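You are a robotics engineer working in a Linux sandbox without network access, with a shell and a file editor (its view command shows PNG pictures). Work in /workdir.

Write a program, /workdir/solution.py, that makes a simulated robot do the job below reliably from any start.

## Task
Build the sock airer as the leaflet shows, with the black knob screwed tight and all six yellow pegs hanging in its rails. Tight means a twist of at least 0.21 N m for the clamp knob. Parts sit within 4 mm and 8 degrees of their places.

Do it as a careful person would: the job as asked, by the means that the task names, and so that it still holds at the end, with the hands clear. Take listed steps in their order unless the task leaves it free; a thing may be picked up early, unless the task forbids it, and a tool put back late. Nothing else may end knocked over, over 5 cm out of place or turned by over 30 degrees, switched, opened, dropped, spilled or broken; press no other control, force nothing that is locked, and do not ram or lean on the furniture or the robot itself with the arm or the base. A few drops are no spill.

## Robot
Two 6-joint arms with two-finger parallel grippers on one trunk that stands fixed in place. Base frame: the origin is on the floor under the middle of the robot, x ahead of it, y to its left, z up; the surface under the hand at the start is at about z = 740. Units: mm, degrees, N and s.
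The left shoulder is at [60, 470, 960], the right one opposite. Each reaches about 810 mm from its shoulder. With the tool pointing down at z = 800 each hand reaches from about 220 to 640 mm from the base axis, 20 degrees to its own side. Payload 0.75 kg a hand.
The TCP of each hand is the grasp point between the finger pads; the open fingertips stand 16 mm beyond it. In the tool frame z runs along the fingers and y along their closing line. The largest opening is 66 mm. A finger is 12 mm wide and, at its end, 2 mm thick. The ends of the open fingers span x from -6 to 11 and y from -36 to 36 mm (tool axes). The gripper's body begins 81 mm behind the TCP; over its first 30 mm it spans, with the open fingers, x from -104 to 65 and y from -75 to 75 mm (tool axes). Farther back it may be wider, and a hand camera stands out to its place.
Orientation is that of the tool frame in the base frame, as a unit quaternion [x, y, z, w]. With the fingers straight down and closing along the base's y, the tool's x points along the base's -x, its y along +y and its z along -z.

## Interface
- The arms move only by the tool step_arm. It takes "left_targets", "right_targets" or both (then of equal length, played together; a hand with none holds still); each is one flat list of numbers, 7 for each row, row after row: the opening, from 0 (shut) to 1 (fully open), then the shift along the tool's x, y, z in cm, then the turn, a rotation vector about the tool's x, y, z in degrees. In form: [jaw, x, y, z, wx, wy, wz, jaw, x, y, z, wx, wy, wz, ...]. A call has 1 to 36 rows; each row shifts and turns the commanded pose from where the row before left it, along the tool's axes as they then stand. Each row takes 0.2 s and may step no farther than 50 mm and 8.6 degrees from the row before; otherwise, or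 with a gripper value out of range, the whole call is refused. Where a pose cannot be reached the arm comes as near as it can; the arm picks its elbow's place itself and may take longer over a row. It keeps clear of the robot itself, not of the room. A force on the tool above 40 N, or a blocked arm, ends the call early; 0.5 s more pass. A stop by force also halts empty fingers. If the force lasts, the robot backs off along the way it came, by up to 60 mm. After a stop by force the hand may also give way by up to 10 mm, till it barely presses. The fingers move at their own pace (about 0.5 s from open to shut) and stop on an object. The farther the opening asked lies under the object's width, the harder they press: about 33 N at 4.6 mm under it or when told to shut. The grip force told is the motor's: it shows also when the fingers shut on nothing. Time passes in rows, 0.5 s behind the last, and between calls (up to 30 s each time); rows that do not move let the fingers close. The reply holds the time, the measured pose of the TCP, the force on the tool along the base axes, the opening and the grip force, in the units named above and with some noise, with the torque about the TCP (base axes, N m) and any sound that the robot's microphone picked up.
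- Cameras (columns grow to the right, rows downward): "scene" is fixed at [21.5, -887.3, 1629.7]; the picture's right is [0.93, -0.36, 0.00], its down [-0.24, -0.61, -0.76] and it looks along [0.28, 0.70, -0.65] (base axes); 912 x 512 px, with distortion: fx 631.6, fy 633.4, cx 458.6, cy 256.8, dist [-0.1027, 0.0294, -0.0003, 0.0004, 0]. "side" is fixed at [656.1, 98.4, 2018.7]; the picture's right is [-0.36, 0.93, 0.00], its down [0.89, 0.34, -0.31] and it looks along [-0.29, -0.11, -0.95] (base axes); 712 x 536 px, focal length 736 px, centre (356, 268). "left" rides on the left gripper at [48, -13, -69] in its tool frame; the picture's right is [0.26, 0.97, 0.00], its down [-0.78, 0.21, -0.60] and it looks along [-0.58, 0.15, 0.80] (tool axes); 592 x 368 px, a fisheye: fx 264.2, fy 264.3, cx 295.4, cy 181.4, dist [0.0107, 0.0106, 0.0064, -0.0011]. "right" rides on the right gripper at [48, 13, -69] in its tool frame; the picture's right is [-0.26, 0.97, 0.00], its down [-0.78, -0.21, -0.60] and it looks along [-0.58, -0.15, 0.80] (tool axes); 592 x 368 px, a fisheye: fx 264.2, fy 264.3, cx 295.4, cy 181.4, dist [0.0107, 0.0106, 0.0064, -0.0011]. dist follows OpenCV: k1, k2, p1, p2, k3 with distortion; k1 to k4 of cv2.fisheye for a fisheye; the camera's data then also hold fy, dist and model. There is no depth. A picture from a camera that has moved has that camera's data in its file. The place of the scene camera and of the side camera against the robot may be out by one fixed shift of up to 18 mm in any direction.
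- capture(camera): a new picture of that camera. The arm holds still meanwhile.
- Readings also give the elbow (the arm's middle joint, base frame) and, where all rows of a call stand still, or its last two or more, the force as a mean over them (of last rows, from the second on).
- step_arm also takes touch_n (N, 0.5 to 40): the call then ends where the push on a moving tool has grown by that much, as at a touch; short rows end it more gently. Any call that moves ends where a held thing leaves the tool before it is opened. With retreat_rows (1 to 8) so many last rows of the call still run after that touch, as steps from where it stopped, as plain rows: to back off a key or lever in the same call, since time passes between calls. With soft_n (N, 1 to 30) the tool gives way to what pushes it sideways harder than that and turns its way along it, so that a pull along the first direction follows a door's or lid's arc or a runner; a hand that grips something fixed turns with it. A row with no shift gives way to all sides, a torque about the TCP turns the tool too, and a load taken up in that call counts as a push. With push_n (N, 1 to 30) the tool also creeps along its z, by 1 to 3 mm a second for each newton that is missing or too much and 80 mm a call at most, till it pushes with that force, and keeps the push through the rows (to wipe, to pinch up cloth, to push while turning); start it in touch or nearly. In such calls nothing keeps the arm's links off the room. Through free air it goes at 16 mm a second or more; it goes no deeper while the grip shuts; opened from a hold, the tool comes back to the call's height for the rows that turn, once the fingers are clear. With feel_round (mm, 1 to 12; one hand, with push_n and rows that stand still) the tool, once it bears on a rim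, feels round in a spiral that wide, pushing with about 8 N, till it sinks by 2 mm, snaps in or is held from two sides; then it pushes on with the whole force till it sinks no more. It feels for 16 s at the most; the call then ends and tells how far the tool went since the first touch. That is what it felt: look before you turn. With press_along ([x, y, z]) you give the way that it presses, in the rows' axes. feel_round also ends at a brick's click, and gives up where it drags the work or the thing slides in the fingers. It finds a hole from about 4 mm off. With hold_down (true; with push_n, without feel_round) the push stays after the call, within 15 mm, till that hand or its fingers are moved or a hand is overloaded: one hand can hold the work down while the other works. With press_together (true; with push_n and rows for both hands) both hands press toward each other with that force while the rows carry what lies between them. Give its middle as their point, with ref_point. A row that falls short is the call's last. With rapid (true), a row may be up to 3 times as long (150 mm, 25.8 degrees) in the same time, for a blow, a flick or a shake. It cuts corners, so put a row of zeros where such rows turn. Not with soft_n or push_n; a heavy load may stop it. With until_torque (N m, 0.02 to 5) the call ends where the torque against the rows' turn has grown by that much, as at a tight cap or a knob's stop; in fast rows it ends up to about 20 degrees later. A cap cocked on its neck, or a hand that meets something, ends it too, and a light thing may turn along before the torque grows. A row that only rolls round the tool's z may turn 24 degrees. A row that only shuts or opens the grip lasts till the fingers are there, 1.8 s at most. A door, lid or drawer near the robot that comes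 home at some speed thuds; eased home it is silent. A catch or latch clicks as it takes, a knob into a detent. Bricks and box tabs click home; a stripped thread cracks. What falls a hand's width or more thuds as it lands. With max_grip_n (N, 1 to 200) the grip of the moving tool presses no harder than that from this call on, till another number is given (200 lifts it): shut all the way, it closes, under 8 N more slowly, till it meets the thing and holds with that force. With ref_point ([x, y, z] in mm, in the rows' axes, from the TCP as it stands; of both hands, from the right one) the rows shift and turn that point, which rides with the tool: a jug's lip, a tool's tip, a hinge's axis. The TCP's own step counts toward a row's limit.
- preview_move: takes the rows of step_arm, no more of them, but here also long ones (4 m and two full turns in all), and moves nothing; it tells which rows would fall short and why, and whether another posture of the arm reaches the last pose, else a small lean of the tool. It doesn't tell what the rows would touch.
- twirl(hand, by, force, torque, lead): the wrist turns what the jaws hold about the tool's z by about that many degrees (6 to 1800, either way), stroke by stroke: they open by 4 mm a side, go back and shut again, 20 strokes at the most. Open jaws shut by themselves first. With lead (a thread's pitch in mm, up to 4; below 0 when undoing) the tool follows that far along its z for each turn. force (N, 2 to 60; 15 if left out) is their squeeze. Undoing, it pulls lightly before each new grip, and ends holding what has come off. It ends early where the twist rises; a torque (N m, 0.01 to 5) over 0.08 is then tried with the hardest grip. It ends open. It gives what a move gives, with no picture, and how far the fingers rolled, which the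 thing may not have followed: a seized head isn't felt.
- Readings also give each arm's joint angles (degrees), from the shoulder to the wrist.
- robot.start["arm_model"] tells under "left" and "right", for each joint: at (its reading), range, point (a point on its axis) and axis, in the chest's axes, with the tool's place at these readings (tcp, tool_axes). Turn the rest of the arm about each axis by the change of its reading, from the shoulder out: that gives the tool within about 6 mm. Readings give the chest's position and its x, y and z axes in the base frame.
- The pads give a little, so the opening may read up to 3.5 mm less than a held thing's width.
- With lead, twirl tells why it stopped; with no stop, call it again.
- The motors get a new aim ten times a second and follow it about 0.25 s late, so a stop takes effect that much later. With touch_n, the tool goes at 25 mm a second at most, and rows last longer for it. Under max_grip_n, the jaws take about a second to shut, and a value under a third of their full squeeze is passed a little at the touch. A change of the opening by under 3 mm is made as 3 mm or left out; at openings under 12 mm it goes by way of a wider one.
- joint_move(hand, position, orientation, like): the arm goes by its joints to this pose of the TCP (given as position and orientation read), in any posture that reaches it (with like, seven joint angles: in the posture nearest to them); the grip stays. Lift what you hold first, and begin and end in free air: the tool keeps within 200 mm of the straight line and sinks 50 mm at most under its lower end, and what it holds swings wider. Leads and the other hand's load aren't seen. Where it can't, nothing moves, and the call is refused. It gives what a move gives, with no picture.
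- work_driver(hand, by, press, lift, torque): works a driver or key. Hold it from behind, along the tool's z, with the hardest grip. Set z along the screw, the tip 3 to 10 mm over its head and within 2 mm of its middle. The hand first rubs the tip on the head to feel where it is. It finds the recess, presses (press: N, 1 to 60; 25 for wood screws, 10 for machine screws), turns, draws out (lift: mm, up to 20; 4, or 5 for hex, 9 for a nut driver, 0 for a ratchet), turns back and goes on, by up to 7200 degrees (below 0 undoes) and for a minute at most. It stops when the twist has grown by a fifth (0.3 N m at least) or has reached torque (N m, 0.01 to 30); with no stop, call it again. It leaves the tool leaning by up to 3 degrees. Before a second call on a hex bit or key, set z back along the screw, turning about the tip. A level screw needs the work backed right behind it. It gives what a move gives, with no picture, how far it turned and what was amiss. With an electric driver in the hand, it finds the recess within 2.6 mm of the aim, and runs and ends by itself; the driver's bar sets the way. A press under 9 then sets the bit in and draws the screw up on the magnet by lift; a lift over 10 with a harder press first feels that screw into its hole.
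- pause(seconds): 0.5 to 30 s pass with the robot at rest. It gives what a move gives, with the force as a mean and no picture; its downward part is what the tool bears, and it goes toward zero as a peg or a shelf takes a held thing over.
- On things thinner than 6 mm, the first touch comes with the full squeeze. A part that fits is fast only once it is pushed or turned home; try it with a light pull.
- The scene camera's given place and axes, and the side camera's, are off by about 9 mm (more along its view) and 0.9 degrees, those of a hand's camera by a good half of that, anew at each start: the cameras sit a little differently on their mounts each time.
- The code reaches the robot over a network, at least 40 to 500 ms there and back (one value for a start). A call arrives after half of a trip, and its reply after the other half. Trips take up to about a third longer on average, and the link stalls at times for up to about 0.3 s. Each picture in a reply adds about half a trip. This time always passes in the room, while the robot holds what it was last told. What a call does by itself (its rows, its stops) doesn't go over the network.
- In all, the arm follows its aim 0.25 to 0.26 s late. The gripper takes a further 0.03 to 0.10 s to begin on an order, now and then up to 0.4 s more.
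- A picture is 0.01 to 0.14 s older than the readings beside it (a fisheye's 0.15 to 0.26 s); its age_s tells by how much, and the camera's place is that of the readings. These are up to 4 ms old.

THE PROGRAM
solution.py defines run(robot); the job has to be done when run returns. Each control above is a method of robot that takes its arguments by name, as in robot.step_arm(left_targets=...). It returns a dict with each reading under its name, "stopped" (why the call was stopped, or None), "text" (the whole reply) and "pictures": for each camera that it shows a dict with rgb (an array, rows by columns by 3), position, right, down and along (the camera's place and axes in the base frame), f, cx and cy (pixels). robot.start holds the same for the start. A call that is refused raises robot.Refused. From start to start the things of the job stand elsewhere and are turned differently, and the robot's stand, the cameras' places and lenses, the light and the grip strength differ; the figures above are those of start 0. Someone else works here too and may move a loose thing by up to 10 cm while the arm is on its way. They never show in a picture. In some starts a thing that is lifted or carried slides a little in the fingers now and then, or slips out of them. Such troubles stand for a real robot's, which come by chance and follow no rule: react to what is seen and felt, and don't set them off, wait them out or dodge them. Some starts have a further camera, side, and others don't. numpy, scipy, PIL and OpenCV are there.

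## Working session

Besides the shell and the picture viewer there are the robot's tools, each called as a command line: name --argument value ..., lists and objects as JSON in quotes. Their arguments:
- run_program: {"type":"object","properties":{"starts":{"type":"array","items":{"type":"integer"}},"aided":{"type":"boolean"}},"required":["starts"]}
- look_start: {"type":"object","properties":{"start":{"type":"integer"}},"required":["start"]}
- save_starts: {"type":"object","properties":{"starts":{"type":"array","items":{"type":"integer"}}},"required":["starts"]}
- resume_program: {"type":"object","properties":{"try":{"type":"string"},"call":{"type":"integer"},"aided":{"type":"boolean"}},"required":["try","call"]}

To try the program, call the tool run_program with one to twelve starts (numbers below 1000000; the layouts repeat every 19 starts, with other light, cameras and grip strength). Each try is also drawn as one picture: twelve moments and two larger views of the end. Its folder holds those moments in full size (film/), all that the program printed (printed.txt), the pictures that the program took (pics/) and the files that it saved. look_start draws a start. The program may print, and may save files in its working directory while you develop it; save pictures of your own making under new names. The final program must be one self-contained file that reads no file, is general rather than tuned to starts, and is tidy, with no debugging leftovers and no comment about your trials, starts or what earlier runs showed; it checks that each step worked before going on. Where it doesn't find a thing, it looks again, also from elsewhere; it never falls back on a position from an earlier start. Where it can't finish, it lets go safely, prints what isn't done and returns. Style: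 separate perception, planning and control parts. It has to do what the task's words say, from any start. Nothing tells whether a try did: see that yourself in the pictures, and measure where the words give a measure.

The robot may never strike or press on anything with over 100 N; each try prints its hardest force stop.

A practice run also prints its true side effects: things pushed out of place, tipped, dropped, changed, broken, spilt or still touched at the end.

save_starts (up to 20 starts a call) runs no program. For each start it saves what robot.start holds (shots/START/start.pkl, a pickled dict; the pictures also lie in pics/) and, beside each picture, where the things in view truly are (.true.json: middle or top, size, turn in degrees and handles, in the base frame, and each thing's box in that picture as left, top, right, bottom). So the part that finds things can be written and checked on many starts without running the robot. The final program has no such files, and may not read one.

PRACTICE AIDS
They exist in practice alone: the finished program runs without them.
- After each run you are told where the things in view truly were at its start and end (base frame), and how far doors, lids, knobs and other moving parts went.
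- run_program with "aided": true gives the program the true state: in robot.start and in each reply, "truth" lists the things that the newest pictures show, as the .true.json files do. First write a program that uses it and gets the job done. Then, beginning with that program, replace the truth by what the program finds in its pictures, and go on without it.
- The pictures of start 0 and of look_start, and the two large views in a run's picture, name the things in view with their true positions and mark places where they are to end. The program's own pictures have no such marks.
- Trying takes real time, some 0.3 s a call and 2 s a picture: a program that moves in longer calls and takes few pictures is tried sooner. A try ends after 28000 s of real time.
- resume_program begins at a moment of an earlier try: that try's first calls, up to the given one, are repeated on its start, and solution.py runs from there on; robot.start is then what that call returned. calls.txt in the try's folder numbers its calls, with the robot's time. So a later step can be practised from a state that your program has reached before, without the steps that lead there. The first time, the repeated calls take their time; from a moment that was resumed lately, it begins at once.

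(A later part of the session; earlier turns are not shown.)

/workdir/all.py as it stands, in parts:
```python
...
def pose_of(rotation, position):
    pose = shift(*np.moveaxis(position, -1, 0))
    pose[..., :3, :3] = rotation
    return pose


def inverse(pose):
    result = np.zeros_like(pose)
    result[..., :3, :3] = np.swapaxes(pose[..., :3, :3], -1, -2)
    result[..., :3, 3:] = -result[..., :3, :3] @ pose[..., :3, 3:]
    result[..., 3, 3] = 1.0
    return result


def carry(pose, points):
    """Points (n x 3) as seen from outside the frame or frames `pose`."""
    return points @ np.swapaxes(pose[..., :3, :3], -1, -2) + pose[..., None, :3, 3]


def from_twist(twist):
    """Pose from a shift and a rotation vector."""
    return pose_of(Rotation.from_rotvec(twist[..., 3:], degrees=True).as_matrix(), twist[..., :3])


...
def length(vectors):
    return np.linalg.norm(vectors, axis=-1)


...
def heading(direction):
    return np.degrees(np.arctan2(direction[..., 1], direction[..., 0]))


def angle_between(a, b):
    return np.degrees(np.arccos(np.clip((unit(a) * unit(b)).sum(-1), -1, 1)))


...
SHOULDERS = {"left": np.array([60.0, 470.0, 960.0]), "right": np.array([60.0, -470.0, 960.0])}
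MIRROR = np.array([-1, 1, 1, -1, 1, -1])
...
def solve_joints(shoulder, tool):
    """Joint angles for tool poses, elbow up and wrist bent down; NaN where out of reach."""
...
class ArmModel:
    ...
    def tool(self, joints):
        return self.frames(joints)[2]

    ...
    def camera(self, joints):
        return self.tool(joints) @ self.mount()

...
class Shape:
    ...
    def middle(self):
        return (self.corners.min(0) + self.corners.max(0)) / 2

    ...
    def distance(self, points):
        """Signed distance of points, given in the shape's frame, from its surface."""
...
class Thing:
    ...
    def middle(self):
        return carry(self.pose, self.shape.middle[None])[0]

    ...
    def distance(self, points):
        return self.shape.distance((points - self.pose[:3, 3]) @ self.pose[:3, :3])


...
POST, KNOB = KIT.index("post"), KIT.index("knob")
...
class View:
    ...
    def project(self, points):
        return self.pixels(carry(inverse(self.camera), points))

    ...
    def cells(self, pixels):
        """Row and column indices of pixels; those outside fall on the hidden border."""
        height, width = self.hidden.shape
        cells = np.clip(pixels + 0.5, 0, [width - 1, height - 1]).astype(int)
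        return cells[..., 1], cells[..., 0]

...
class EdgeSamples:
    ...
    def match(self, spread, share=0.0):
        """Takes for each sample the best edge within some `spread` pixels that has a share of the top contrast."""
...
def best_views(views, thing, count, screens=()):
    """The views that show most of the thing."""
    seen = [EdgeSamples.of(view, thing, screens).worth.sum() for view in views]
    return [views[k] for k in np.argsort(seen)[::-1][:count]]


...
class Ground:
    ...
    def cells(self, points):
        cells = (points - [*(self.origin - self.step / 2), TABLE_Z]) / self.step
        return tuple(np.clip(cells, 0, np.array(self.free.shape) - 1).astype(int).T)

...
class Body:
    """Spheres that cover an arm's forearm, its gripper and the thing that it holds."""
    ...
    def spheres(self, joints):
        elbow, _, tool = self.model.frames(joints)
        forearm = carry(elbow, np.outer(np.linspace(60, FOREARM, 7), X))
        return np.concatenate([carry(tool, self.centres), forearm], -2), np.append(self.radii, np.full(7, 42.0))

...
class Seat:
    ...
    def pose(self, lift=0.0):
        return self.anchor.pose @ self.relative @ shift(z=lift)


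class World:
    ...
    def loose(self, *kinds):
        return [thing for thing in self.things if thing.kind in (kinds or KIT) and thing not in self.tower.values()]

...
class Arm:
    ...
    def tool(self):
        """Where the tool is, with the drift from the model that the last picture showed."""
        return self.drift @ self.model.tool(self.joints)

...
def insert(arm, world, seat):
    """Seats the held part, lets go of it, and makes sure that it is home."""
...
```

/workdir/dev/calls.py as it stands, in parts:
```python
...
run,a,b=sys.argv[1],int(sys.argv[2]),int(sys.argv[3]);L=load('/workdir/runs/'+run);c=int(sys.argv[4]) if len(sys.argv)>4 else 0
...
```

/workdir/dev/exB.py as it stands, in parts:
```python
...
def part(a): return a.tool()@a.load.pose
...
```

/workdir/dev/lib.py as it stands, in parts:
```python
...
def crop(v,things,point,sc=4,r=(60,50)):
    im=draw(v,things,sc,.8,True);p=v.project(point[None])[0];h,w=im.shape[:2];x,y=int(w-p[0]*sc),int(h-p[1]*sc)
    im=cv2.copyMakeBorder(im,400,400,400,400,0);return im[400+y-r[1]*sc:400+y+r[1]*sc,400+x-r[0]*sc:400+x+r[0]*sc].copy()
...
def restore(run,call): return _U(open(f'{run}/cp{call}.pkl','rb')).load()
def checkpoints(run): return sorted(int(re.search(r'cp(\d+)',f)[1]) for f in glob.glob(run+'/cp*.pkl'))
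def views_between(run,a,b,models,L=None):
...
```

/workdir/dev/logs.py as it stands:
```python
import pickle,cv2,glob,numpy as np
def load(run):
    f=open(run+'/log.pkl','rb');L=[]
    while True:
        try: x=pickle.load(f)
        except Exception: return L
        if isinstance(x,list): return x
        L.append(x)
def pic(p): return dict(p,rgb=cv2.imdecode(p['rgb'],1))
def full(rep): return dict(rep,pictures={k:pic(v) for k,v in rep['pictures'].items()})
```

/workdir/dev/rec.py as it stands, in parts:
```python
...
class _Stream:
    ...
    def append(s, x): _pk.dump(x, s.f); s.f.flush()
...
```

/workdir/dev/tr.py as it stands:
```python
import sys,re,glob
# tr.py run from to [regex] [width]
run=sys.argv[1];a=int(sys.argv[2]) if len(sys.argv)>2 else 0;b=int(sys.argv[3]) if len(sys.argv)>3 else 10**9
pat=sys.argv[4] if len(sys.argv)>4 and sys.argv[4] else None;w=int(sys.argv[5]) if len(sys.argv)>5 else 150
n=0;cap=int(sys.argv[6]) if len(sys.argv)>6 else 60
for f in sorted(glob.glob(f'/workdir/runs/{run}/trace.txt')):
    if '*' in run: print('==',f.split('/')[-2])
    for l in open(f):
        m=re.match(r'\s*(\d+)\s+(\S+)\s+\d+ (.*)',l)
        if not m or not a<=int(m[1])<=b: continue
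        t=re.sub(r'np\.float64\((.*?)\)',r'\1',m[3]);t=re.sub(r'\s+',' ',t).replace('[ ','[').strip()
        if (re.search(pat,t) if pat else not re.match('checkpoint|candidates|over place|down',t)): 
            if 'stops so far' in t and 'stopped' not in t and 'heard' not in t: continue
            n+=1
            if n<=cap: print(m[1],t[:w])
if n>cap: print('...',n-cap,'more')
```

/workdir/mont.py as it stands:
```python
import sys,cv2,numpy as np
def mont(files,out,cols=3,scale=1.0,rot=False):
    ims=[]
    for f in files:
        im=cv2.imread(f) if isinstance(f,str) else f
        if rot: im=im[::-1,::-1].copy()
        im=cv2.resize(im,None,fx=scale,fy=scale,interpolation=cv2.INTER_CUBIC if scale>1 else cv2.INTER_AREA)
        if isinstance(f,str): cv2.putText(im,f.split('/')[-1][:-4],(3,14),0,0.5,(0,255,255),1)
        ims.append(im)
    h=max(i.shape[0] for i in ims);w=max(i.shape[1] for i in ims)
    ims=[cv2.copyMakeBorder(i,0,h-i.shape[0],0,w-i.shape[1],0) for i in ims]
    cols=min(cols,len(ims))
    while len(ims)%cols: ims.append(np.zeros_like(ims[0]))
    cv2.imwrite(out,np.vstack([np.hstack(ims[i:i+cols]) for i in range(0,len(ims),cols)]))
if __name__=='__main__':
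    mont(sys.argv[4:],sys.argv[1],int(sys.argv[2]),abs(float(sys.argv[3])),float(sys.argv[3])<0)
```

View /workdir/view/a.png

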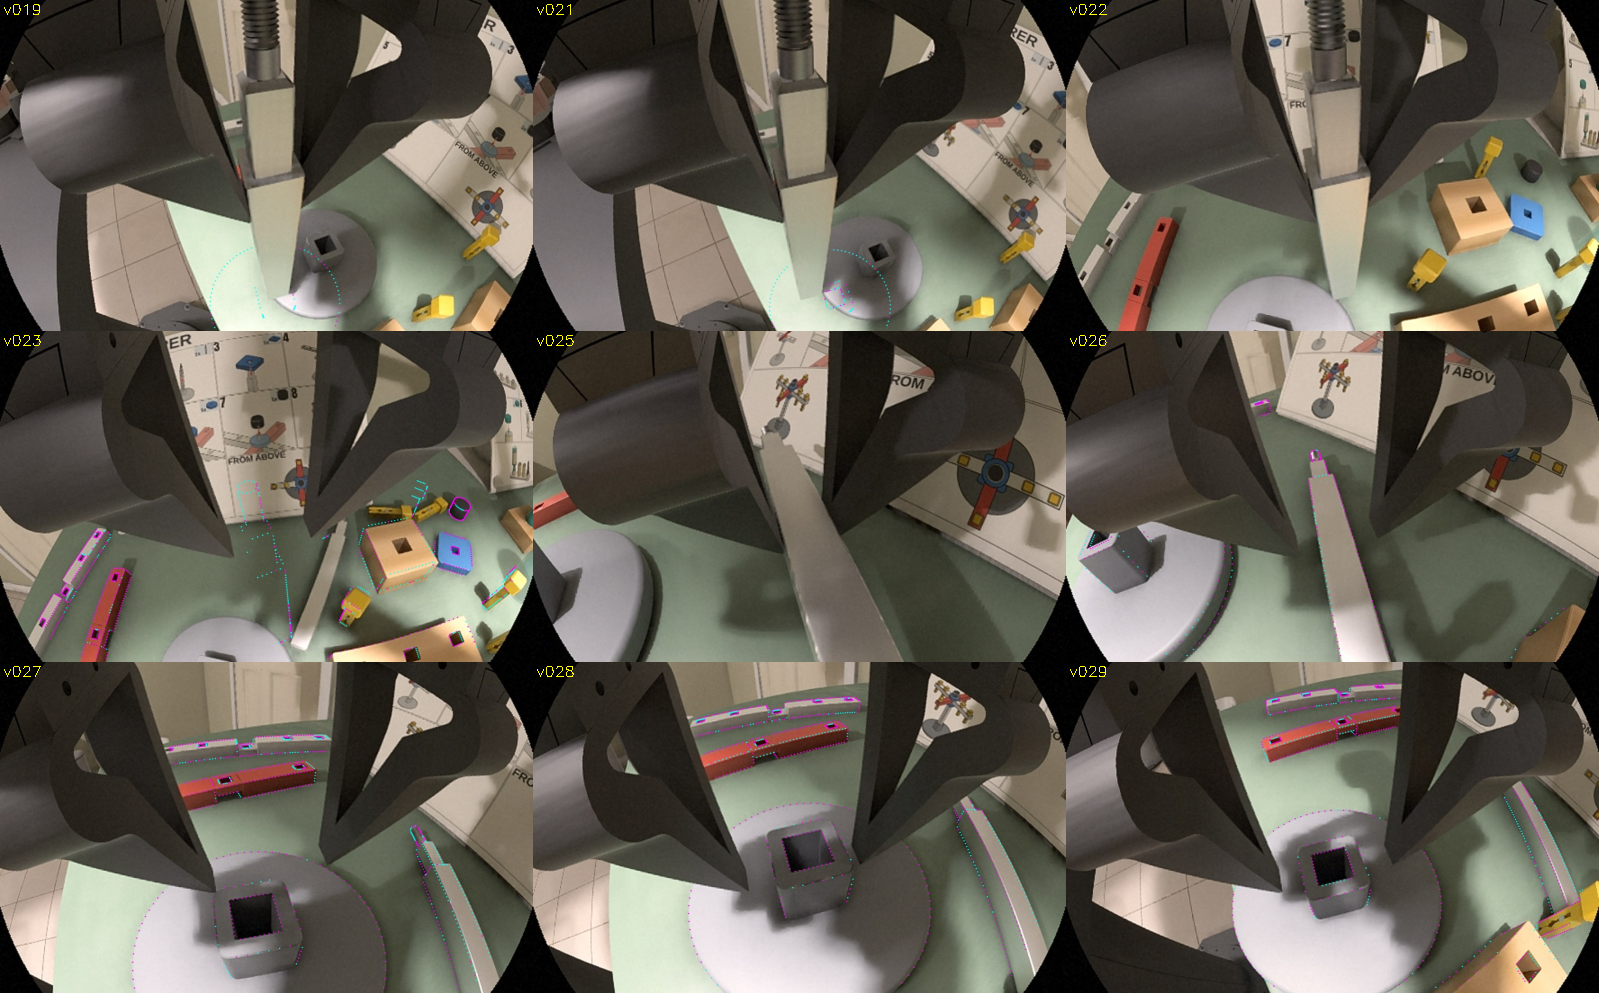

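```bash
cd /workdir/dev; export OMP_NUM_THREADS=1; cat > t53.py <<'E'
from lib import *
for run in ['034_start29','034_start36','034_start40','034_start42','034_start43','034_start48','034_start37','034_start30']:
    run='/workdir/runs/'+run;L=[]
    cps=checkpoints(run)
    for c in cps[:14] if '29' in run else cps:
        j=restore(run,c);L.append([a.lag_found for a in j.arms.values()])
        if '29' in run and 120<c<300: print(c,j.arms['right'].lag_found.ravel())
    L=np.array(L);print(run[-8:],'min',L.min((0,1)).ravel(),'\n         max',L.max((0,1)).ravel())
E
python t53.py; cd ..; python dev/tr.py 034_start30 270 460 "look at|gripped|down|load" 130 12;  python dev/tr.py 034_start30 440 550 "look at|stock" 400 12
```

```text
130 [ 0.08  0.07  0.31 -0.4   0.54  0.35  0.09  0.03 -0.55 -0.17  0.16  0.01]
143 [ 0.1   0.07  0.31 -0.33 -0.34 -0.18  0.09 -0.06 -0.05 -0.01  0.16  0.01]
150 [ 0.15  0.07  0.31 -0.33  0.3  -0.18  0.09  0.53  0.03  0.1   0.16 -0.07]
186 [ 0.15  0.07  0.31 -0.33  0.3  -0.18  0.09  0.53  0.03  0.1   0.16 -0.07]
204 [-0.03  0.71 -3.54 -0.7   0.3  -1.66  0.11  1.71  0.03  0.56  5.28  0.97]
210 [-0.11  0.71 -3.35 -0.06  0.94 -1.02  0.11  2.7   0.03  0.49  5.64  0.33]
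248 [-0.11  0.71 -3.35 -0.06  0.94 -1.02  0.11  2.7   0.03  0.49  5.64  0.33]
_start29 min [-0.15  0.   -3.54 -0.7  -0.34 -1.66 -0.04 -0.24 -0.55 -0.2   0.   -0.28] 
         max [0.15 0.71 0.31 0.33 0.94 0.41 0.32 2.7  0.03 0.56 5.64 0.97]
_start36 min [-0.17 -0.43 -0.92 -0.28 -0.62 -0.49 -0.15 -0.44 -0.46 -0.39 -0.36 -0.54] 
         max [0.2  0.26 0.73 0.33 0.54 0.19 0.03 0.46 0.61 0.26 0.15 0.36]
_start40 min [-0.17 -0.55 -0.66 -0.37 -0.56 -0.34 -0.19 -0.16 -0.65 -0.33 -0.43 -0.29] 
         max [0.19 0.21 0.21 0.18 0.78 0.24 0.08 0.49 0.62 0.42 0.78 0.39]
_start42 min [-0.09 -0.53 -0.28 -0.43 -0.32 -1.53 -0.2  -0.13 -0.82 -0.44 -0.26 -0.18] 
         max [0.16 0.27 0.36 0.23 0.66 0.29 0.23 0.39 0.26 1.49 0.15 0.51]
_start43 min [-0.12 -0.18 -0.46 -0.24 -0.31 -0.34 -0.14 -0.23 -0.77 -0.45 -0.29 -0.4 ] 
         max [0.2  0.18 0.41 0.35 0.6  0.32 0.18 0.26 0.05 0.15 0.1  0.45]
_start48 min [-0.18 -0.55 -0.13 -0.52 -0.44 -0.13 -0.2  -0.34 -0.88 -0.51 -0.35 -0.3 ] 
         max [0.18 0.3  0.44 0.29 0.6  0.59 0.19 0.48 0.45 0.18 0.31 0.59]
_start37 min [-0.06 -0.1  -0.47 -0.25 -0.46 -0.21 -0.13 -0.18 -0.67 -0.35  0.   -0.29] 
         max [0.22 0.13 0.35 0.48 0.26 0.37 0.07 0.32 0.29 0.26 0.14 0.26]
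_start30 min [-0.11 -0.13 -0.65 -0.2  -0.42 -0.56 -0.09 -0.21 -0.69 -0.32 -0.2  -0.24] 
         max [0.17 0.22 0.34 0.41 0.41 0.5  0.1  0.36 0.23 0.21 0.29 0.14]
278 look at knob 0.44 [-0.58 -0.9 0.17 -0. -0. 7.4 ] [v059]
283 gripped knob 30.40 31 [1.21 -0.37 1.16 0.08 -0.1 0.23]
286 load knob 0.54 [0.32 0.11 -1.45 0.06 -0.73 0.06]
288 load knob 0.56 [0.11 -0. -0.19 0.01 -0.05 0.01]
290 load knob 0.62 [-1.9 -0.44 1.88 -0.07 -0.92 -0.07]
293 load knob 0.58 [0.3 -0.05 -0.27 0.01 -0.26 0.01]
295 load knob 0.56 [0.06 -0.01 -0.17 0.02 -0.26 0.02]
297 load knob 0.52 [2.24 0.04 -1.79 0.01 8.35 0.02]
299 load knob 0.63 [-3.73 -0.18 -0.35 -0.01 -25.01 0. ]
303 load knob 0.74 [0.15 0.07 -0.35 0.01 0.67 0.02]
305 load knob 0.70 [0.03 0.04 0.02 0.01 0.71 0.02]
307 load knob 0.68 [0.01 0.06 -0.01 0.04 0.96 0.07]
... 20 more
449 look at peg 0.30 [-7.63 11.17 -0.03 -0. -0.06 -16.01] [v097]
483 stock [0, 1, 2, 3, 4, 5, 6, 9, 10, 12] [] [('peg', [587.0, -252.0, 772.0], 64, 1.0), ('peg', [502.0, 59.0, 772.0], 117, 1.0), ('peg', [504.0, -189.0, 748.0], -166, 0.1)]
486 look at peg 0.67 [-1.15 -0.68 0.19 -0.09 -0.06 -0.48] [v098]
507 look at peg 0.83 [2.05 0.51 -0.14 -0.05 0.05 6.69] [v103]
```

```bash
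cd /workdir/dev; export OMP_NUM_THREADS=1; cat calls.py | head -20; python calls.py 034_start29 186 204 | cut -c1-200; cd ..; python - <<'E'
import sys;sys.path.insert(0,'dev')
from lib import *
run='/workdir/runs/034_start30';j=restore(run,548);vs=views_between(run,512,548,j.models);p=j.world.loose('peg')[0]
print(p.pose,[ (t.kind,t.middle(),heading(t.pose[:3,0])) for t in j.world.things if 'block' in t.kind])
vs=best_views(vs,p,3,j.world.things)
cv2.imwrite('view/a.png',np.hstack([crop(v,j.world.things,p.middle(),4,(60,50)) for v in vs]))
E
```

```text
from lib import *
run,a,b=sys.argv[1],int(sys.argv[2]),int(sys.argv[3]);L=load('/workdir/runs/'+run);c=int(sys.argv[4]) if len(sys.argv)>4 else 0
for n,k,r in L[1:]:
    if n=='note': continue
    c+=1
    if a<=c<=b and n!='capture' and isinstance(r,dict):
        h=k.get('hand') or ('left' if 'left_targets' in k else 'right');rows=np.array(k.get(h+'_targets',[0]*7)).reshape(-1,7)
        print(c,n[:4],len(rows),rows[:,1:].sum(0).round(1),r[h+'_position'],r[h+'_width'],r[h+'_ft_force'],np.delete(r[h+'_joint angles'],2),(r['stopped'] or '')[:30])
186 step 22 [ -4.  -33.6  -6.5   2.7   1.2  12.9] [288.4, -497.2, 1058.0] 32.9 [6.1, 0.2, 1.0] [ -9.5 -29.4 118.5   3.2  83.7  -4.8] 
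187 step 29 [-8.3 35.  28.5  3.7 -9.8 23.5] [546.7, -185.8, 798.9] 30.1 [-7.4, -7.1, 2.5] [ 35.   46.6  69.6 -16.6  55.   72.3] 
188 step 8 [ 0.1 -0.2  1.5  0.2  0.8  0.2] [549.7, -185.1, 784.7] 30.1 [-9.9, -6.3, 2.2] [ 34.6  48.4  69.1 -15.9  53.3  71.9] 
190 step 10 [ 0.  -0.2  2.5  0.5  0.5 -0.3] [558.0, -180.9, 776.0] 30.1 [-10.9, -4.2, 14.0] [ 34.5  50.6  66.6 -15.9  52.8  71.6] 
191 step 6 [-0.2 -0.3  0.4  0.7  0.3 -0.1] [561.5, -185.8, 771.7] 30.1 [-7.2, -3.8, 2.6] [ 33.9  51.7  65.3 -15.8  53.7  70.4] 
192 step 4 [ 0.1 -0.1  0.3  0.6  0.2  1.8] [560.0, -190.4, 758.0] 29.4 [-7.7, -4.3, 5.7] [ 33.6  53.3  64.7 -15.7  54.1  72.2] 
193 step 3 [-0.1  0.3 -0.   0.1 -1.2 -2.8] [560.6, -189.1, 757.9] 30.1 [-12.2, -6.8, 6.8] [ 34.   53.7  64.1 -16.8  54.5  71. ] 
194 step 2 [0. 0. 0. 0. 0. 0.] [560.5, -190.3, 757.5] 17.1 [-7.5, -3.4, 9.5] [ 34.   53.8  64.  -17.   54.9  70.9] 
195 step 8 [-2.5  1.3 -6.7 -4.2 -2.   0.9] [565.0, -186.7, 802.0] 17.1 [10.7, 7.9, -5.1] [ 34.   48.6  65.4 -16.8  55.8  70.4] 
196 step 34 [  1.2   9.    4.  -33.3   2.7 -85.4] [573.7, -129.7, 788.3] 17.1 [-11.6, -7.0, -0.4] [ 30.5  53.6  58.9  12.4  50.1 -40.1] 
198 step 7 [ 1.6  0.8  2.1 -1.8  3.6  0.9] [564.3, -135.7, 762.7] 17.1 [-10.8, -6.7, 1.8] [ 30.6  56.2  58.2  11.5  51.9 -38.8] 
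199 step 3 [-0.1  0.1 -0.1  0.3  0.4 -0. ] [564.0, -134.5, 763.5] 17.1 [-11.1, -7.6, 1.6] [ 30.8  56.4  57.4  11.   52.9 -38.3] 
200 step 3 [-2.2 -0.6 -4.3  2.3 -3.1 -0.4] [567.4, -131.9, 785.5] 17.1 [10.0, 7.0, -4.8] [ 31.   53.9  58.2  10.3  52.6 -37.4] 
201 step 11 [ 2.2  0.5  4.5 -3.2  2.6  2.4] [564.4, -131.0, 761.9] 17.1 [-12.4, -7.6, 2.2] [ 30.8  57.2  56.3  12.   53.3 -37.2] 
202 step 2 [0. 0. 0. 0. 0. 0.] [564.6, -130.9, 761.9] 31.0 [-0.8, -0.8, 0.3] [ 30.8  57.2  56.2  12.   53.3 -37.2] 
203 step 12 [ 0.9  0.7 -6.2 -0.3  0.8 -3.1] [545.6, -152.9, 797.4] 31.0 [11.0, 6.8, -4.5] [ 29.7  49.2  64.6  12.2  55.7 -40.9] 
[[  -0.08    0.24   -0.97  535.11]
 [  -0.02   -0.97   -0.24 -181.38]
 [  -1.     -0.      0.08  745.91]
 [   0.      0.      0.      1.  ]] [('peg block', array([356.48, -92.67, 758.  ]), np.float64(90.55849324430775)), ('post block', array([ 501.27, -126.13,  760.  ]), np.float64(84.19569364139488))]
```

View /workdir/view/a.png

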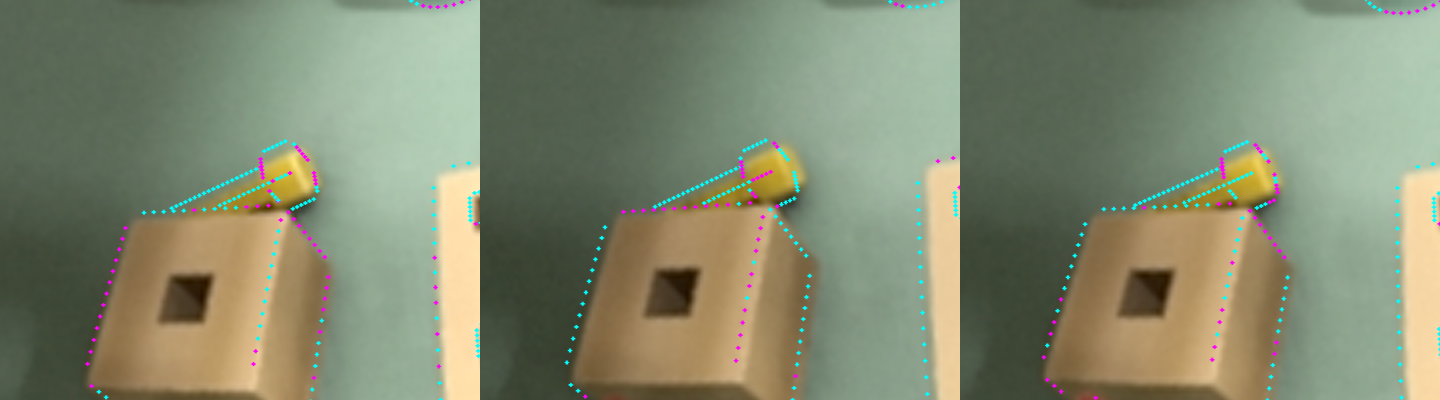

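```bash
cd /workdir; export OMP_NUM_THREADS=1; python - <<'E'
import sys;sys.path.insert(0,'dev')
from lib import *
run='/workdir/runs/034_start30';j=restore(run,145);vs=views_between(run,37,450,j.models)
P=np.array([490,-205,772.]);ims=[]
for v in vs:
    p=v.project(P[None])
    if not v.hidden[v.cells(p)][0] and length(v.camera[:3,3]-P)<330:
        im=crop(v,[],P,2,(50,40));cv2.putText(im,str(v.call),(3,14),0,.5,(0,255,255));ims.append(im)
ims=ims[:32];ims+=[ims[0]*0]*(-len(ims)%8)
cv2.imwrite('view/a.png',np.vstack([np.hstack(ims[i:i+8]) for i in range(0,len(ims),8)]))
E
python - <<'E'
import glob,re
import numpy as np
for f in sorted(glob.glob('/workdir/runs/03[234]_start*/trace.txt')):
    out=[]
    for l in open(f):
        m=re.match(r'\s*(\d+)\s+\S+\s+\S+ load (.*?) (\d\.\d\d) \[(.*?)\]',l)
        if m:
            v=np.array(m[4].split(),float)
            if abs(v[0])>4.5 or abs(v[2])>4.5 or abs(v[4])>10: out.append(f'{m[1]}:{m[2][:4]}({v[0]:.0f},{v[2]:.0f},{v[4]:.0f})')
        m=re.match(r'\s*(\d+)\s+\S+\s+\S+ (TROUBLE|RETHINK) (.*?)( \[|$)',l)
        if m: out.append(f'{m[1]}:{m[3][4:26].upper()}')
    print(f[14:-10],' '.join(out[:9]))
E
```

```text
032_start0 256:POST DOES NOT GO IN 310:POST IS NOT TO BE SEEN 356:POST IS NOT TO BE SEEN 407:POST IS NOT TO BE SEEN 457:POST IS NOT TO BE SEEN 504:POST IS NOT TO BE SEEN 555:POST IS NOT TO BE SEEN 606:POST IS NOT TO BE SEEN 656:POST IS NOT TO BE SEEN
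032_start1 408:PEG LIES DIFFERENTLY  456:PEG LIES DIFFERENTLY  545:PEG IS STUCK ABOVE ITS 610:PEG IS NOT TO BE SEEN
032_start10 178:WHITE RAIL LIES DIFFER 190:whit(-6,2,1) 243:WHITE RAIL DOES NOT GO 243:E IS NO ROOM TO PUT TH 243:E IS NO ROOM TO PUT TH 243:E IS NO ROOM TO PUT TH 243:E IS NO ROOM TO PUT TH 243:E IS NO ROOM TO PUT TH 243:E IS NO ROOM TO PUT TH
032_start14 139:PEG LIES DIFFERENTLY  304:KNOB IS STUCK ABOVE IT 531:PEG LIES DIFFERENTLY  534:PEG LIES DIFFERENTLY 
032_start3 131:PEG LIES DIFFERENTLY  134:PEG LIES DIFFERENTLY 
032_start5 231:RED RAIL IS STUCK ABOV
032_start8 490:PEG LIES DIFFERENTLY  493:PEG LIES DIFFERENTLY  496:PEG LIES DIFFERENTLY 
032_start9 115:hub(2,5,-2) 179:DISC LIES DIFFERENTLY  502:PEG IS STUCK ABOVE ITS 612:PEG LIES DIFFERENTLY  641:PEG LIES DIFFERENTLY  645:PEG LIES DIFFERENTLY  649:PEG LIES DIFFERENTLY  653:PEG LIES DIFFERENTLY  657:PEG LIES DIFFERENTLY 
033_start0 71:DISC LIES DIFFERENTLY  243:KNOB IS NOT WHERE IT W
033_start25 
033_start26 
033_start29 130:PEG IS NOT WHERE IT WA 190:PEG LIES THE OTHER WAY 269:WHITE RAIL HAS SLIPPED 385:RED RAIL IS STUCK ABOV 443:RED RAIL IS STUCK ABOV 517:AIRER IS NOT WHERE IT  634:DISC DOES NOT GO IN 703:DISC IS NOT WHERE IT W 759:AIRER IS NOT WHERE IT 
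033_start30 252:KNOB LIES DIFFERENTLY  489:AY TO TAKE THE PEG 523:AY TO TAKE THE PEG 556:AY TO TAKE THE PEG 589:AY TO TAKE THE PEG 622:AY TO TAKE THE PEG 655:AY TO TAKE THE PEG
033_start31 168:hub(3,5,-4)
033_start32 
033_start34 74:BASE IS NOT WHERE IT W
033_start35 
034_start29 143:AIRER IS NOT WHERE IT  150:POST IS NOT WHERE IT W 210:PED IN ROW 4 (RIGHT HA
034_start30 299:knob(-4,-0,-25) 313:knob(2,0,15) 449:PEG IS NOT WHERE IT WA 548:E IS LITTLE ROOM  548:E IS LITTLE ROOM  548:E IS LITTLE ROOM  548:AY TO TAKE THE PEG 582:AY TO TAKE THE PEG 615:AY TO TAKE THE PEG
034_start36 
034_start37 
034_start40 273:KNOB LIES DIFFERENTLY 
034_start42 231:KNOB LIES DIFFERENTLY 
034_start43 265:KNOB LIES DIFFERENTLY  268:KNOB LIES DIFFERENTLY  271:KNOB LIES DIFFERENTLY  326:knob(1,5,4)
034_start48 41:KNOB LIES DIFFERENTLY  140:PEG LIES DIFFERENTLY  245:WHITE RAIL LIES DIFFER 254:whit(4,-10,3) 315:DISC LIES DIFFERENTLY  425:peg(0,5,-2) 557:PEG LIES THE OTHER WAY
034_start49 136:POST HAS SLIPPED OUT O 176:POST IS NOT TO BE SEEN 220:POST IS NOT TO BE SEEN 265:POST IS NOT TO BE SEEN 311:POST IS NOT TO BE SEEN 351:POST IS NOT TO BE SEEN 397:POST IS NOT TO BE SEEN
```

View /workdir/view/a.png

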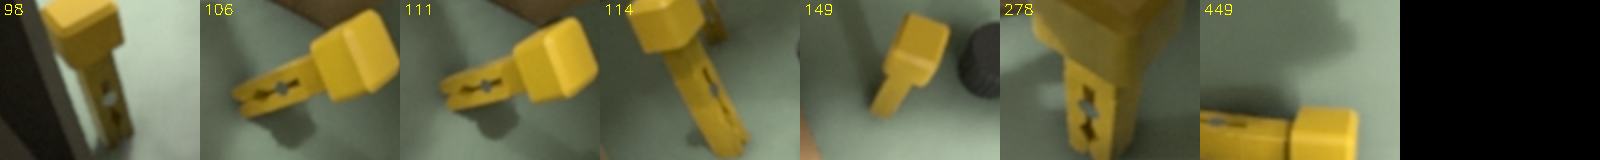

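```bash
cd /workdir/dev; export OMP_NUM_THREADS=1; cat > t54.py <<'E'
from lib import *
run='/workdir/runs/'+sys.argv[1];cp,a,b=map(int,sys.argv[2:5]);P=np.array(eval(sys.argv[5]));j=restore(run,cp);L=load(run);c=0
t=min(j.world.things,key=lambda t:length(t.middle()[:2]-P))
for n,k,r in L[1:]:
    if n=='note': continue
    c+=1
    if a<=c<=b and n!='capture' and isinstance(r,dict):
        h=k.get('hand') or ('left' if 'left_targets' in k else 'right');q=np.delete(r[h+'_joint angles'],2)*(MIRROR if h=='left' else 1)
        B=Body(j.models[h],r[h+'_width']);C,R=B.spheres(q);d=t.distance(C)-R;i=d.argmin();T=j.models[h].tool(q)
        pts=carry(inverse(T),carry(t.pose,t.shape.corners))
        print(c,h[0],r[h+'_width'],T[:3,3],'tilt %.0f'%angle_between(T[:3,2],-Z),'gap %.1f'%d[i],'sphere',carry(inverse(T),C[[i]])[0],R[i].round(),'top',carry(inverse(T)@t.pose,np.array([[0,0,66.]]))[0])
E
python t54.py 034_start30 274 275 287 "(490,-205)"; python tr.py 033_start30 240 300 "look at|gripped|direct|relay" 130 8;  python tr.py 033_start30 440 490 "look at|stock" 300 8
```

```text
275 l 62.7 [ 300.23  492.41 1092.18] tilt 4 gap 712.8 sphere [-19.8  -68.34 -36.  ] 6.0 top [-119.29 -703.79  306.89]
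276 r 44.0 [ 487.54 -231.    808.16] tilt 22 gap 14.5 sphere [ -9.6  -24.19  -7.  ] 4.0 top [-25.4   -0.33  -7.72]
277 r 44.0 [ 483.3  -239.2   790.45] tilt 22 gap 7.8 sphere [-15.93 -25.89 -25.  ] 5.0 top [-26.48  -4.05 -27.59]
279 r 44.0 [ 477.83 -250.79  768.5 ] tilt 23 gap -1.4 sphere [-19.8  -28.27 -50.  ] 7.0 top [-27.68 -13.97 -52.14]
280 r 44.0 [ 481.55 -248.5   771.14] tilt 22 gap 1.3 sphere [-19.8  -28.27 -50.  ] 7.0 top [-27.08 -10.49 -48.63]
281 r 44.0 [ 479.06 -248.75  771.59] tilt 23 gap 0.2 sphere [-19.8  -28.27 -50.  ] 7.0 top [-27.05 -12.98 -48.43]
282 r 44.0 [ 478.3  -251.22  762.44] tilt 23 gap -1.8 sphere [-19.8  -28.27 -50.  ] 7.0 top [-25.6  -13.76 -57.93]
283 r 30.4 [ 478.52 -251.34  761.99] tilt 23 gap -5.4 sphere [-19.8  -21.27 -50.  ] 7.0 top [-25.57 -13.67 -58.35]
284 r 30.2 [ 478.94 -251.7   790.41] tilt 23 gap 7.3 sphere [-15.93 -18.9  -25.  ] 5.0 top [-36.86 -13.18 -32.3 ]
285 r 30.2 [ 312.61   57.48 1002.49] tilt 23 gap 329.0 sphere [-19.8   51.84 -36.  ] 6.0 top [-133.1   312.05  153.73]
287 r 30.2 [315.85  55.29 985.72] tilt 23 gap 315.8 sphere [-19.8   51.84 -36.  ] 6.0 top [-125.2   307.33  141.45]
248 direct knob 6 [479.27 -259.73] 9.23 right
248 relay for knob 6 [479.27 -259.73] 12.49 right [348. -234.]
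252 look at knob 0.48 [-0.73 -1.03 0.22 -0. -0. -14.72] [v055]
252 direct knob 6 [478.74 -260.88] 9.76 right
252 relay for knob 6 [478.74 -260.88] 12.49 right [348. -234.]
255 look at knob 0.60 [-1.83 -1.31 -0.09 0. -0. 0. ] [v056]
258 gripped knob 30.80 31 [-0.38 0.08 0.64 -0.03 -0.04 -0.27]
444 look at peg 0.62 [-0.32 -1.66 0.11 0.06 0.03 0.6 ] [v093]
468 look at peg 0.70 [-1.51 0.51 -0.25 -0.11 -0.04 -0.78] [v098]
```

```bash
cd /workdir/dev; export OMP_NUM_THREADS=1; cat > t55.py <<'E'
"""Integrates the rows and compares the commanded pose with the reading: prints where they part."""
from lib import *
for run in sorted(glob.glob('/workdir/runs/'+sys.argv[1])):
    L=load(run);c=0;cmd={};off={'left':0,'right':0};out=[]
    for n,k,r in L[1:]:
        if n=='note': continue
        c+=1
        if not isinstance(r,dict): continue
        if n=='joint_move': h=k['hand'];cmd[h]=pose_of(Rotation.from_quat(k['orientation']).as_matrix(),np.array(k['position']));off[h]=0
        if n=='step_arm':
            h='left' if 'left_targets' in k else 'right';P=[]
            for row in np.reshape(k[h+'_targets'],(-1,7)): cmd[h]=cmd[h]@from_twist(row[1:]*[10,10,10,1,1,1]);P.append(cmd[h])
            q=solve_joints(SHOULDERS[h],np.array(P));m=np.delete(r[h+'_joint angles'],2)*(MIRROR if h=='left' else 1);e=np.abs(q[-1]-m)
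            if e.max()>3 and not off[h] and not r['stopped']: out.append(f'{c}{h[0]} e{(q[-1]-m).round(0)} lo{q.min(0).round(0)} hi{q.max(0).round(0)} step{np.abs(np.diff(q,axis=0)).max(0).round(0) if len(q)>1 else ""}')
            off[h]=e.max()>3
    print(run[14:],*out[:5],sep='\n   ')
E
python t55.py '034*' | cut -c1-200
```

```text
034_start29
   77r e[ 1. -4. -0. -1. -0.  0.] lo[ 47.  42.  59. -23.  50.  49.] hi[ 52.  50.  74. -18.  52.  67.] step[0. 0. 2. 0. 0. 1.]
   149r e[-0.  2. -9.  1.  8. -1.] lo[40. 30. 65. -3. 68. 30.] hi[40. 36. 68. -3. 73. 31.] step[0. 3. 1. 0. 1. 1.]
   159l e[ 0. -3.  0.  0. -0. -0.] lo[ -37.   33.   39.  -13.   86. -129.] hi[-29.  39.  45.   0.  86.  -2.] step[0. 1. 0. 1. 0. 8.]
   212r e[-0. -3.  0.  0. -0.  0.] lo[ 44.  39.  63.   4.  66. -35.] hi[ 45.  43.  68.   5.  71. -34.] step[0. 1. 4. 0. 1. 1.]
   221l e[ 0. -3.  0.  0. -0.  0.] lo[ -36.   33.   39.  -13.   86. -129.] hi[-29.  39.  45.   0.  86.  -2.] step[0. 1. 0. 1. 0. 8.]
034_start30
   74l e[-0. -4. -0.  0. -0.  0.] lo[ -52.   37.   70.    1.   58. -128.] hi[ -42.   44.   81.    2.   63. -121.] step[0. 0. 1. 0. 0. 1.]
   136l e[ 0. -3. -0. -0. -0. -0.] lo[-71.  44.  64.   3.  34.  -5.] hi[-71.  47.  65.   3.  37.  -5.] step[0. 1. 0. 0. 1. 0.]
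   182r e[-0. -3. -0.  1. -0. -0.] lo[ 39.  54.  54.  26.  50. -66.] hi[ 39.  57.  54.  27.  52. -65.] step[0. 1. 0. 0. 1. 0.]
   490r e[ 0. -3. -1. -0.  0.  0.] lo[ 22.  45.  57.   2.  66. -45.] hi[ 22.  47.  59.   2.  69. -45.] step[0. 0. 0. 0. 1. 0.]
034_start36
   60r e[ 0. -3.  0.  0. -0. -0.] lo[63. 42. 73. -6. 52. 21.] hi[63. 44. 74. -6. 55. 22.] step[0. 1. 0. 0. 1. 0.]
   78l e[-1. -4. -0. -1.  0. -0.] lo[-56.  47.  66. -30.  54.  85.] hi[-55.  50.  68. -30.  55.  86.] step[0. 3. 2. 0. 0. 0.]
   90r e[-0. -3. -0. -0.  0. -0.] lo[ 42.  37.  73.   0.  57. -23.] hi[ 42.  39.  74.   0.  60. -23.] step[0. 1. 0. 0. 1. 0.]
   105r e[-0. -3. -0.  0.  0. -0.] lo[ 71.  46.  60. -18.  51.  38.] hi[ 71.  48.  61. -18.  54.  39.] step[0. 1. 0. 0. 1. 0.]
   120r e[-0. -3. -1.  0.  0. -0.] lo[29. 24. 77. -7. 63. 28.] hi[29. 26. 82. -7. 71. 29.] step[0. 0. 1. 0. 1. 0.]
034_start37
   75r e[ 1. -4. -0. -1.  0. -0.] lo[ 52.  44.  58. -26.  50.  46.] hi[ 59.  51.  70. -19.  54.  73.] step[0. 0. 1. 0. 1. 1.]
   212r e[ 0. -3. -0. -0. -1. -0.] lo[ 1. 44. 70. -9. 45. 25.] hi[ 1. 47. 70. -9. 48. 25.] step[0. 1. 0. 0. 1. 0.]
034_start40
   10l e[ 0. -3.  0.  0. -0.  0.] lo[ -36.   33.   39.  -13.   86. -128.] hi[-29.  39.  45.   0.  86.  -2.] step[0. 2. 1. 1. 0. 7.]
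   77l e[-1. -4.  0. -0. -1.  0.] lo[-51.  42.  58.   1.  57. -42.] hi[-45.  50.  72.   2.  65. -37.] step[0. 0. 1. 0. 1. 0.]
   91l e[-0. -3. -1.  0. -0.  0.] lo[-72.  47.  56.  14.  55. -52.] hi[-72.  49.  57.  15.  59. -51.] step[0. 0. 0. 0. 1. 0.]
   106r e[ 0. -3. -0. -0.  0. -0.] lo[ 47.  55.  48. -31.  78. 104.] hi[ 47.  55.  48. -31.  78. 104.] step[0. 0. 0. 0. 0. 0.]
   147r e[ 0. -3. -0.  0. -0.  0.] lo[63. 31. 64. -2. 62.  6.] hi[63. 35. 64. -2. 66.  6.] step[0. 1. 0. 0. 1. 0.]
034_start42
   10l e[ 0. -3.  0.  0. -0.  0.] lo[ -37.   33.   38.  -14.   86. -135.] hi[-29.  41.  45.   0.  86.  -2.] step[0. 2. 1. 1. 0. 7.]
   74r e[ 1. -4. -1.  0.  0. -0.] lo[ 50.  45.  52. -18.  55.  42.] hi[ 54.  53.  67. -15.  60.  55.] step[0. 0. 2. 0. 1. 0.]
   159l e[-0. -3.  0.  1. -1. -0.] lo[-75.  30.  58.  23.  71. -65.] hi[-74.  34.  61.  24.  74. -62.] step[0. 3. 1. 1. 1. 1.]
   512l e[ 0. -3.  1.  0. -1.  0.] lo[ -37.   33.   39.  -13.   86. -132.] hi[-29.  40.  45.   2.  86.  -2.] step[0. 1. 0. 1. 0. 8.]
034_start43
   107l e[-1. -4. -0. -1.  0.  0.] lo[-47.  41.  62. -13.  52.  50.] hi[-42.  48.  76.  -9.  56.  64.] step[0. 0. 1. 1. 1. 1.]
   119l e[ 0. -3. -1.  0.  0.  0.] lo[-61.  48.  55.  19.  52. -46.] hi[-61.  50.  56.  20.  55. -45.] step[0. 1. 0. 0. 1. 0.]
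   514r e[-0. -3. -1. -0. -0.  0.] lo[  27.   47.   62.  -17.   27. -152.] hi[  27.   49.   62.  -16.   30. -151.] step[0. 1. 0. 0. 1. 0.]
   522r e[-0. -3.  0. -0.  0.  1.] lo[32. 46. 59. 42. 53. 98.] hi[34. 52. 63. 42. 55. 99.] step[0. 1. 1. 0. 0. 0.]
   531l e[ 0. -3. -0. -0. -0. -0.] lo[-44.  56.  39. -20.  54.  47.] hi[-44.  58.  41. -19.  57.  49.] step[0. 1. 0. 0. 1. 0.]
034_start48
   55r e[-0. -3.  1. -0. -1.  0.] lo[ 7. 46. 70. -9. 53. 47.] hi[ 7. 46. 70. -9. 53. 47.] step
   58r e[ 0. -3.  0. -0. -0.  0.] lo[ 7. 41. 70. -9. 52. 46.] hi[ 8. 47. 72. -8. 57. 47.] step[1. 1. 0. 0. 1. 0.]
   86r e[ 1. -5. -0. -1. -0.  0.] lo[ 47.  42.  60. -24.  49.  49.] hi[ 52.  50.  74. -18.  52.  67.] step[0. 0. 1. 0. 1. 1.]
   109r e[-0. -3. -0.  0. -0. -0.] lo[33. 37. 77. -2. 55. 15.] hi[33. 37. 77. -2. 55. 15.] step
   193r e[-0. -3. -1.  0.  0. -0.] lo[27. 44. 61. -5. 45. 11.] hi[27. 47. 62. -4. 48. 11.] step[0. 0. 0. 0. 1. 0.]
034_start49
   73l e[-0. -4. -0. -0. -0.  1.] lo[ -53.   37.   70.    1.   58. -128.] hi[ -43.   44.   81.    1.   63. -121.] step[0. 0. 1. 0. 1. 0.]
   102r e[ 0. -3. -1. -0.  0.  0.] lo[22. 56. 41. 27. 74. 91.] hi[22. 59. 42. 28. 77. 92.] step[0. 1. 0. 1. 1. 0.]
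   107r e[-0. -3. -1.  0. -0. -0.] lo[ 50.  51.  56.   8.  37. 160.] hi[ 50.  51.  56.   8.  37. 160.] step
   110r e[-0. -3. -0. -0. -0.  1.] lo[ 49.  43.  57.   8.  34. 158.] hi[ 50.  52.  67.   9.  35. 160.] step[0. 1. 1. 0. 0. 0.]
   120l e[-0. -3. -1. -0.  0.  0.] lo[-71.  45.  64.   3.  34.  -6.] hi[-71.  47.  64.   3.  37.  -5.] step[0. 1. 0. 0. 1. 0.]
```

```bash
cd /workdir/dev; export OMP_NUM_THREADS=1; python - <<'E'
from lib import *
L=load('/workdir/runs/034_start29');c=0
for n,k,r in L[1:]:
    if n=='note': continue
    c+=1
    if 146<=c<=151 and n!='capture':
        rows=np.reshape(k['right_targets'],(-1,7));print(c,n,len(rows),rows[:,1:].sum(0),r['right_position'],r['right_ft_force'],np.delete(r['right_joint angles'],2),r['time'],[l for l in r['text'].split('\n') if not l.startswith(('left','right','chest','time'))])
E
```

```text
146 step_arm 6 [ 0.75  0.02  2.49 -0.18  0.92  0.52] [489.5, -128.2, 896.2] [6.8, 5.0, 15.5] [39.8 36.7 67.1 -3.8 67.5 30.5] 380.1 []
147 step_arm 5 [ 0.67  0.08  1.5   0.52  1.19 -0.36] [490.0, -128.7, 895.8] [-0.1, -2.6, 19.2] [39.7 36.5 67.5 -3.7 67.  30.5] 381.8 []
148 step_arm 2 [0. 0. 0. 0. 0. 0.] [489.8, -128.4, 895.9] [0.9, 0.7, 0.9] [39.7 36.5 67.5 -3.6 67.  30.5] 384.1 []
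149 step_arm 10 [-1.49  0.42 -9.13 -2.56 -4.43 -0.05] [475.2, -134.9, 940.5] [2.4, 0.0, -4.1] [40.3 28.5 73.1 -3.9 65.7 31.1] 386.8 []
151 step_arm 24 [ 18.13 -34.79 -16.67   5.66   5.84  14.83] [288.0, -497.3, 1058.7] [6.4, 0.1, 2.3] [ -9.8 -29.7 118.5   3.4  83.7  -5.2] 392.8 []
```

```bash
cd /workdir; cat > dev/stats.py <<'E'
import glob,re,sys
for f in sorted(glob.glob(f'/workdir/runs/{sys.argv[1]}/trace.txt')):
    out=[]
    for l in open(f):
        m=re.match(r'\s*(\d+)\s+\S+\s+\S+ RESULT (.*?) (\d+) (\d) (True|False)',l)
        if m and m[5]=='True': out.append(m[2][0]+m[4])
        m=re.match(r'\s*(\d+)\s+\S+\s+\S+ KNOB (\S+) (\S+) (\S+)',l)
        if m: out.append(f'[{m[2]} {m[3]}]')
        m=re.match(r'\s*(\d+)\s+\S+\s+\S+ (TROUBLE|RETHINK|INJECT) (.*?)( \[|$)',l)
        if m: out.append(f'{m[1]}:{"!" if m[2]=="INJECT" else ""}{m[3].removeprefix("the ")[:22].upper().replace(" ","_")}')
    print(f[14:-10],' '.join(out[:int(sys.argv[2]) if len(sys.argv)>2 else 24]))
E
python dev/stats.py '03[34]_start*' 15 | sed 's/[0-9]*:[A-Z_0-9(]*//g' | tr -s ' '; python dev/tr.py 034_start30 284 322 "load|watch|hover|sunk|RESULT" 140 44
```

```text
033_start0 p0 h0 w0 r0 d0 k0 [0.43 0.26] p0 p1 p0 p0 p0 p0
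033_start25 p0 h0 w0 r0 d0 k4 [0.34 -0.45] p0 p0 p0 p0 p0 p1
033_start26 p0 h0 w0 r0 d0 k2 [0.38 1.14] p0 p0 p0 p0 p0 p0
033_start29 p0 h0 w0 r0 r0 
033_start30 p0 h0 w0 r0 d0 k1 [0.34 0.51] p0 p3 p0 p0 p0 
033_start31 p0 h0 w0 r0 d0 k0 [0.37 0.68] p0 p0 p0 p0 p0 p2
033_start32 p0 h0 w0 r0 d0 k3 [0.40 1.36] p0 p0 p1 p0 p0 p1
033_start34 p0 h0 w0 r0 d0 k0 [0.41 -1.15] p0 p0 p0 p0 p0 p0
033_start35 p0 h0 w0 r0 d0 k2 [0.39 -0.56] p0 p4 p0 p2 p1 p1
034_start29 
034_start30 p0 h0 w0 r0 d0 k3 [0.33 1.12] p0 p0 p0 p0 p1 
034_start36 p0 h0 w0 r0 d0 k0 [0.42 0.20] p0 p2 p0 p0 p0 p4
034_start37 p0 h0 w2 r0 d0 k0 [0.27 -0.60] p0 p0 p1 p0 p0 p0
034_start40 p0 h0 w0 r0 d1 k1 [0.40 -0.41] p0 p0 p0 p0 p2 p0
034_start42 p0 h0 w0 r0 d1 k1 [0.37 -0.20] p0 p0 p0 p0 p2 p0
034_start43 p0 h0 w0 r0 d0 k5 [0.35 0.95] p0 p0 p0 p0 p0
034_start48 p0 h0 w0 r0 d0 k0 [0.35 0.09] p0 p0 p0 p0
034_start49 
286 load knob 0.54 [0.32 0.11 -1.45 0.06 -0.73 0.06]
286 watch 754.00 0.70 [-0.97 -0.89 0.53] [60.13 59.91 60.1 59.46 150.08] [v060]
288 load knob 0.56 [0.11 -0. -0.19 0.01 -0.05 0.01]
288 watch 792.00 0.71 [-1.03 -1.1 0.82] [60.06 59.84 60.03 59.4 149.99] [v061]
288 hover [-0.66 0.79 -0.34 0.31 -0.21 -0.03]
290 load knob 0.62 [-1.9 -0.44 1.88 -0.07 -0.92 -0.07]
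290 watch 812.00 0.71 [-0.44 -0.77 0.41] [60.06 59.84 60.03 59.43 149.97] [v062]
290 hover [0.69 2.09 -5.88 1.28 0.19 0.26]
291 hover [0.15 -0.1 -0.73 0.06 0.15 -0.02]
293 load knob 0.58 [0.3 -0.05 -0.27 0.01 -0.26 0.01]
293 watch 812.00 0.71 [-1.35 -0.53 1.2 ] [60.23 60.01 60.19 59.59 150.18] [v063]
293 sunk [-0.89 -1.2 -1.44 -1.1 -0.13 -0.4 ] [3.1 11.6 13.9]
293 RESULT knob 6 0 False right [68. 32. 62. -14. 63. -155.]
295 load knob 0.56 [0.06 -0.01 -0.17 0.02 -0.26 0.02]
295 watch 722.00 0.70 [-0.65 -0.35 1.16] [60.31 60.09 60.28 59.65 150.31] [v064]
297 load knob 0.52 [2.24 0.04 -1.79 0.01 8.35 0.02]
297 watch 779.00 0.72 [-0.39 -0.35 0.83] [60.29 60.07 60.26 59.61 150.3 ] [v065]
297 hover [-0.98 -3.6 2.41 -8.08 1.88 0.02]
299 load knob 0.63 [-3.73 -0.18 -0.35 -0.01 -25.01 0. ]
299 watch 615.00 0.67 [-0.22 -0.17 0.97] [60.41 60.19 60.6 59.62 150.34] [v066]
299 hover [2.62 8.25 0.21 23.99 -6.39 -0.3 ]
301 hover [-0.13 0.77 1.05 0.09 -0.07 -0.17]
303 load knob 0.74 [0.15 0.07 -0.35 0.01 0.67 0.02]
303 watch 762.00 0.67 [-2.66 0.26 1.72] [60.37 60.16 60.56 59.64 150.25] [v067]
303 sunk [-0.47 1.73 -0.54 -1.98 0.47 -0.17] [-0.5 2. 7.2]
303 RESULT knob 6 1 False right [70. 23. 84. -31. 37. -139.]
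305 load knob 0.70 [0.03 0.04 0.02 0.01 0.71 0.02]
305 watch 936.00 0.66 [-1.98 0.16 2.05] [60.37 60.15 60.55 59.58 150.29] [v068]
307 load knob 0.68 [0.01 0.06 -0.01 0.04 0.96 0.07]
307 watch 817.00 0.70 [-1.43 0.45 1.24] [60.39 60.17 60.58 59.58 150.35] [v069]
307 hover [-0.72 0.1 2.34 -0.99 0.34 0.03]
309 load knob 0.72 [0.09 0.15 -0.08 0.1 1.65 0.16]
309 watch 749.00 0.71 [-2.55 0.55 1.44] [60.37 60.16 60.56 59.52 150.36] [v070]
309 sunk [-1.6 -1.53 0.79 -4.28 0.85 -0.03] [0.6 4.3 10. ]
309 RESULT knob 6 2 False right [70. 24. 82. -29. 39. -142.]
311 load knob 0.76 [0.05 0.03 0.18 0.06 1.19 0.1 ]
311 watch 850.00 0.70 [-1.82 0.06 2.11] [60.39 60.17 60.57 59.57 150.35] [v071]
313 load knob 0.56 [1.98 -0.19 0.15 -0.06 15.31 -0.07]
313 watch 768.00 0.70 [-0.97 0.28 1.45] [60.18 59.96 60.37 59.41 150.04] [v072]
313 hover [-1.37 -5.36 2.36 -14.83 4.34 0.29]
315 load knob 0.68 [-0.56 0.1 0.65 0.04 0.7 0.04]
315 watch 825.00 0.69 [0.05 -0.37 0.96] [60.29 60.08 60.48 59.62 150.09] [v073]
315 hover [0.49 -0.57 1.19 -0.86 -0.46 0.18]
317 load knob 0.75 [-0.56 -0.04 0.51 -0.01 0.54 -0.01]
... 4 more
```

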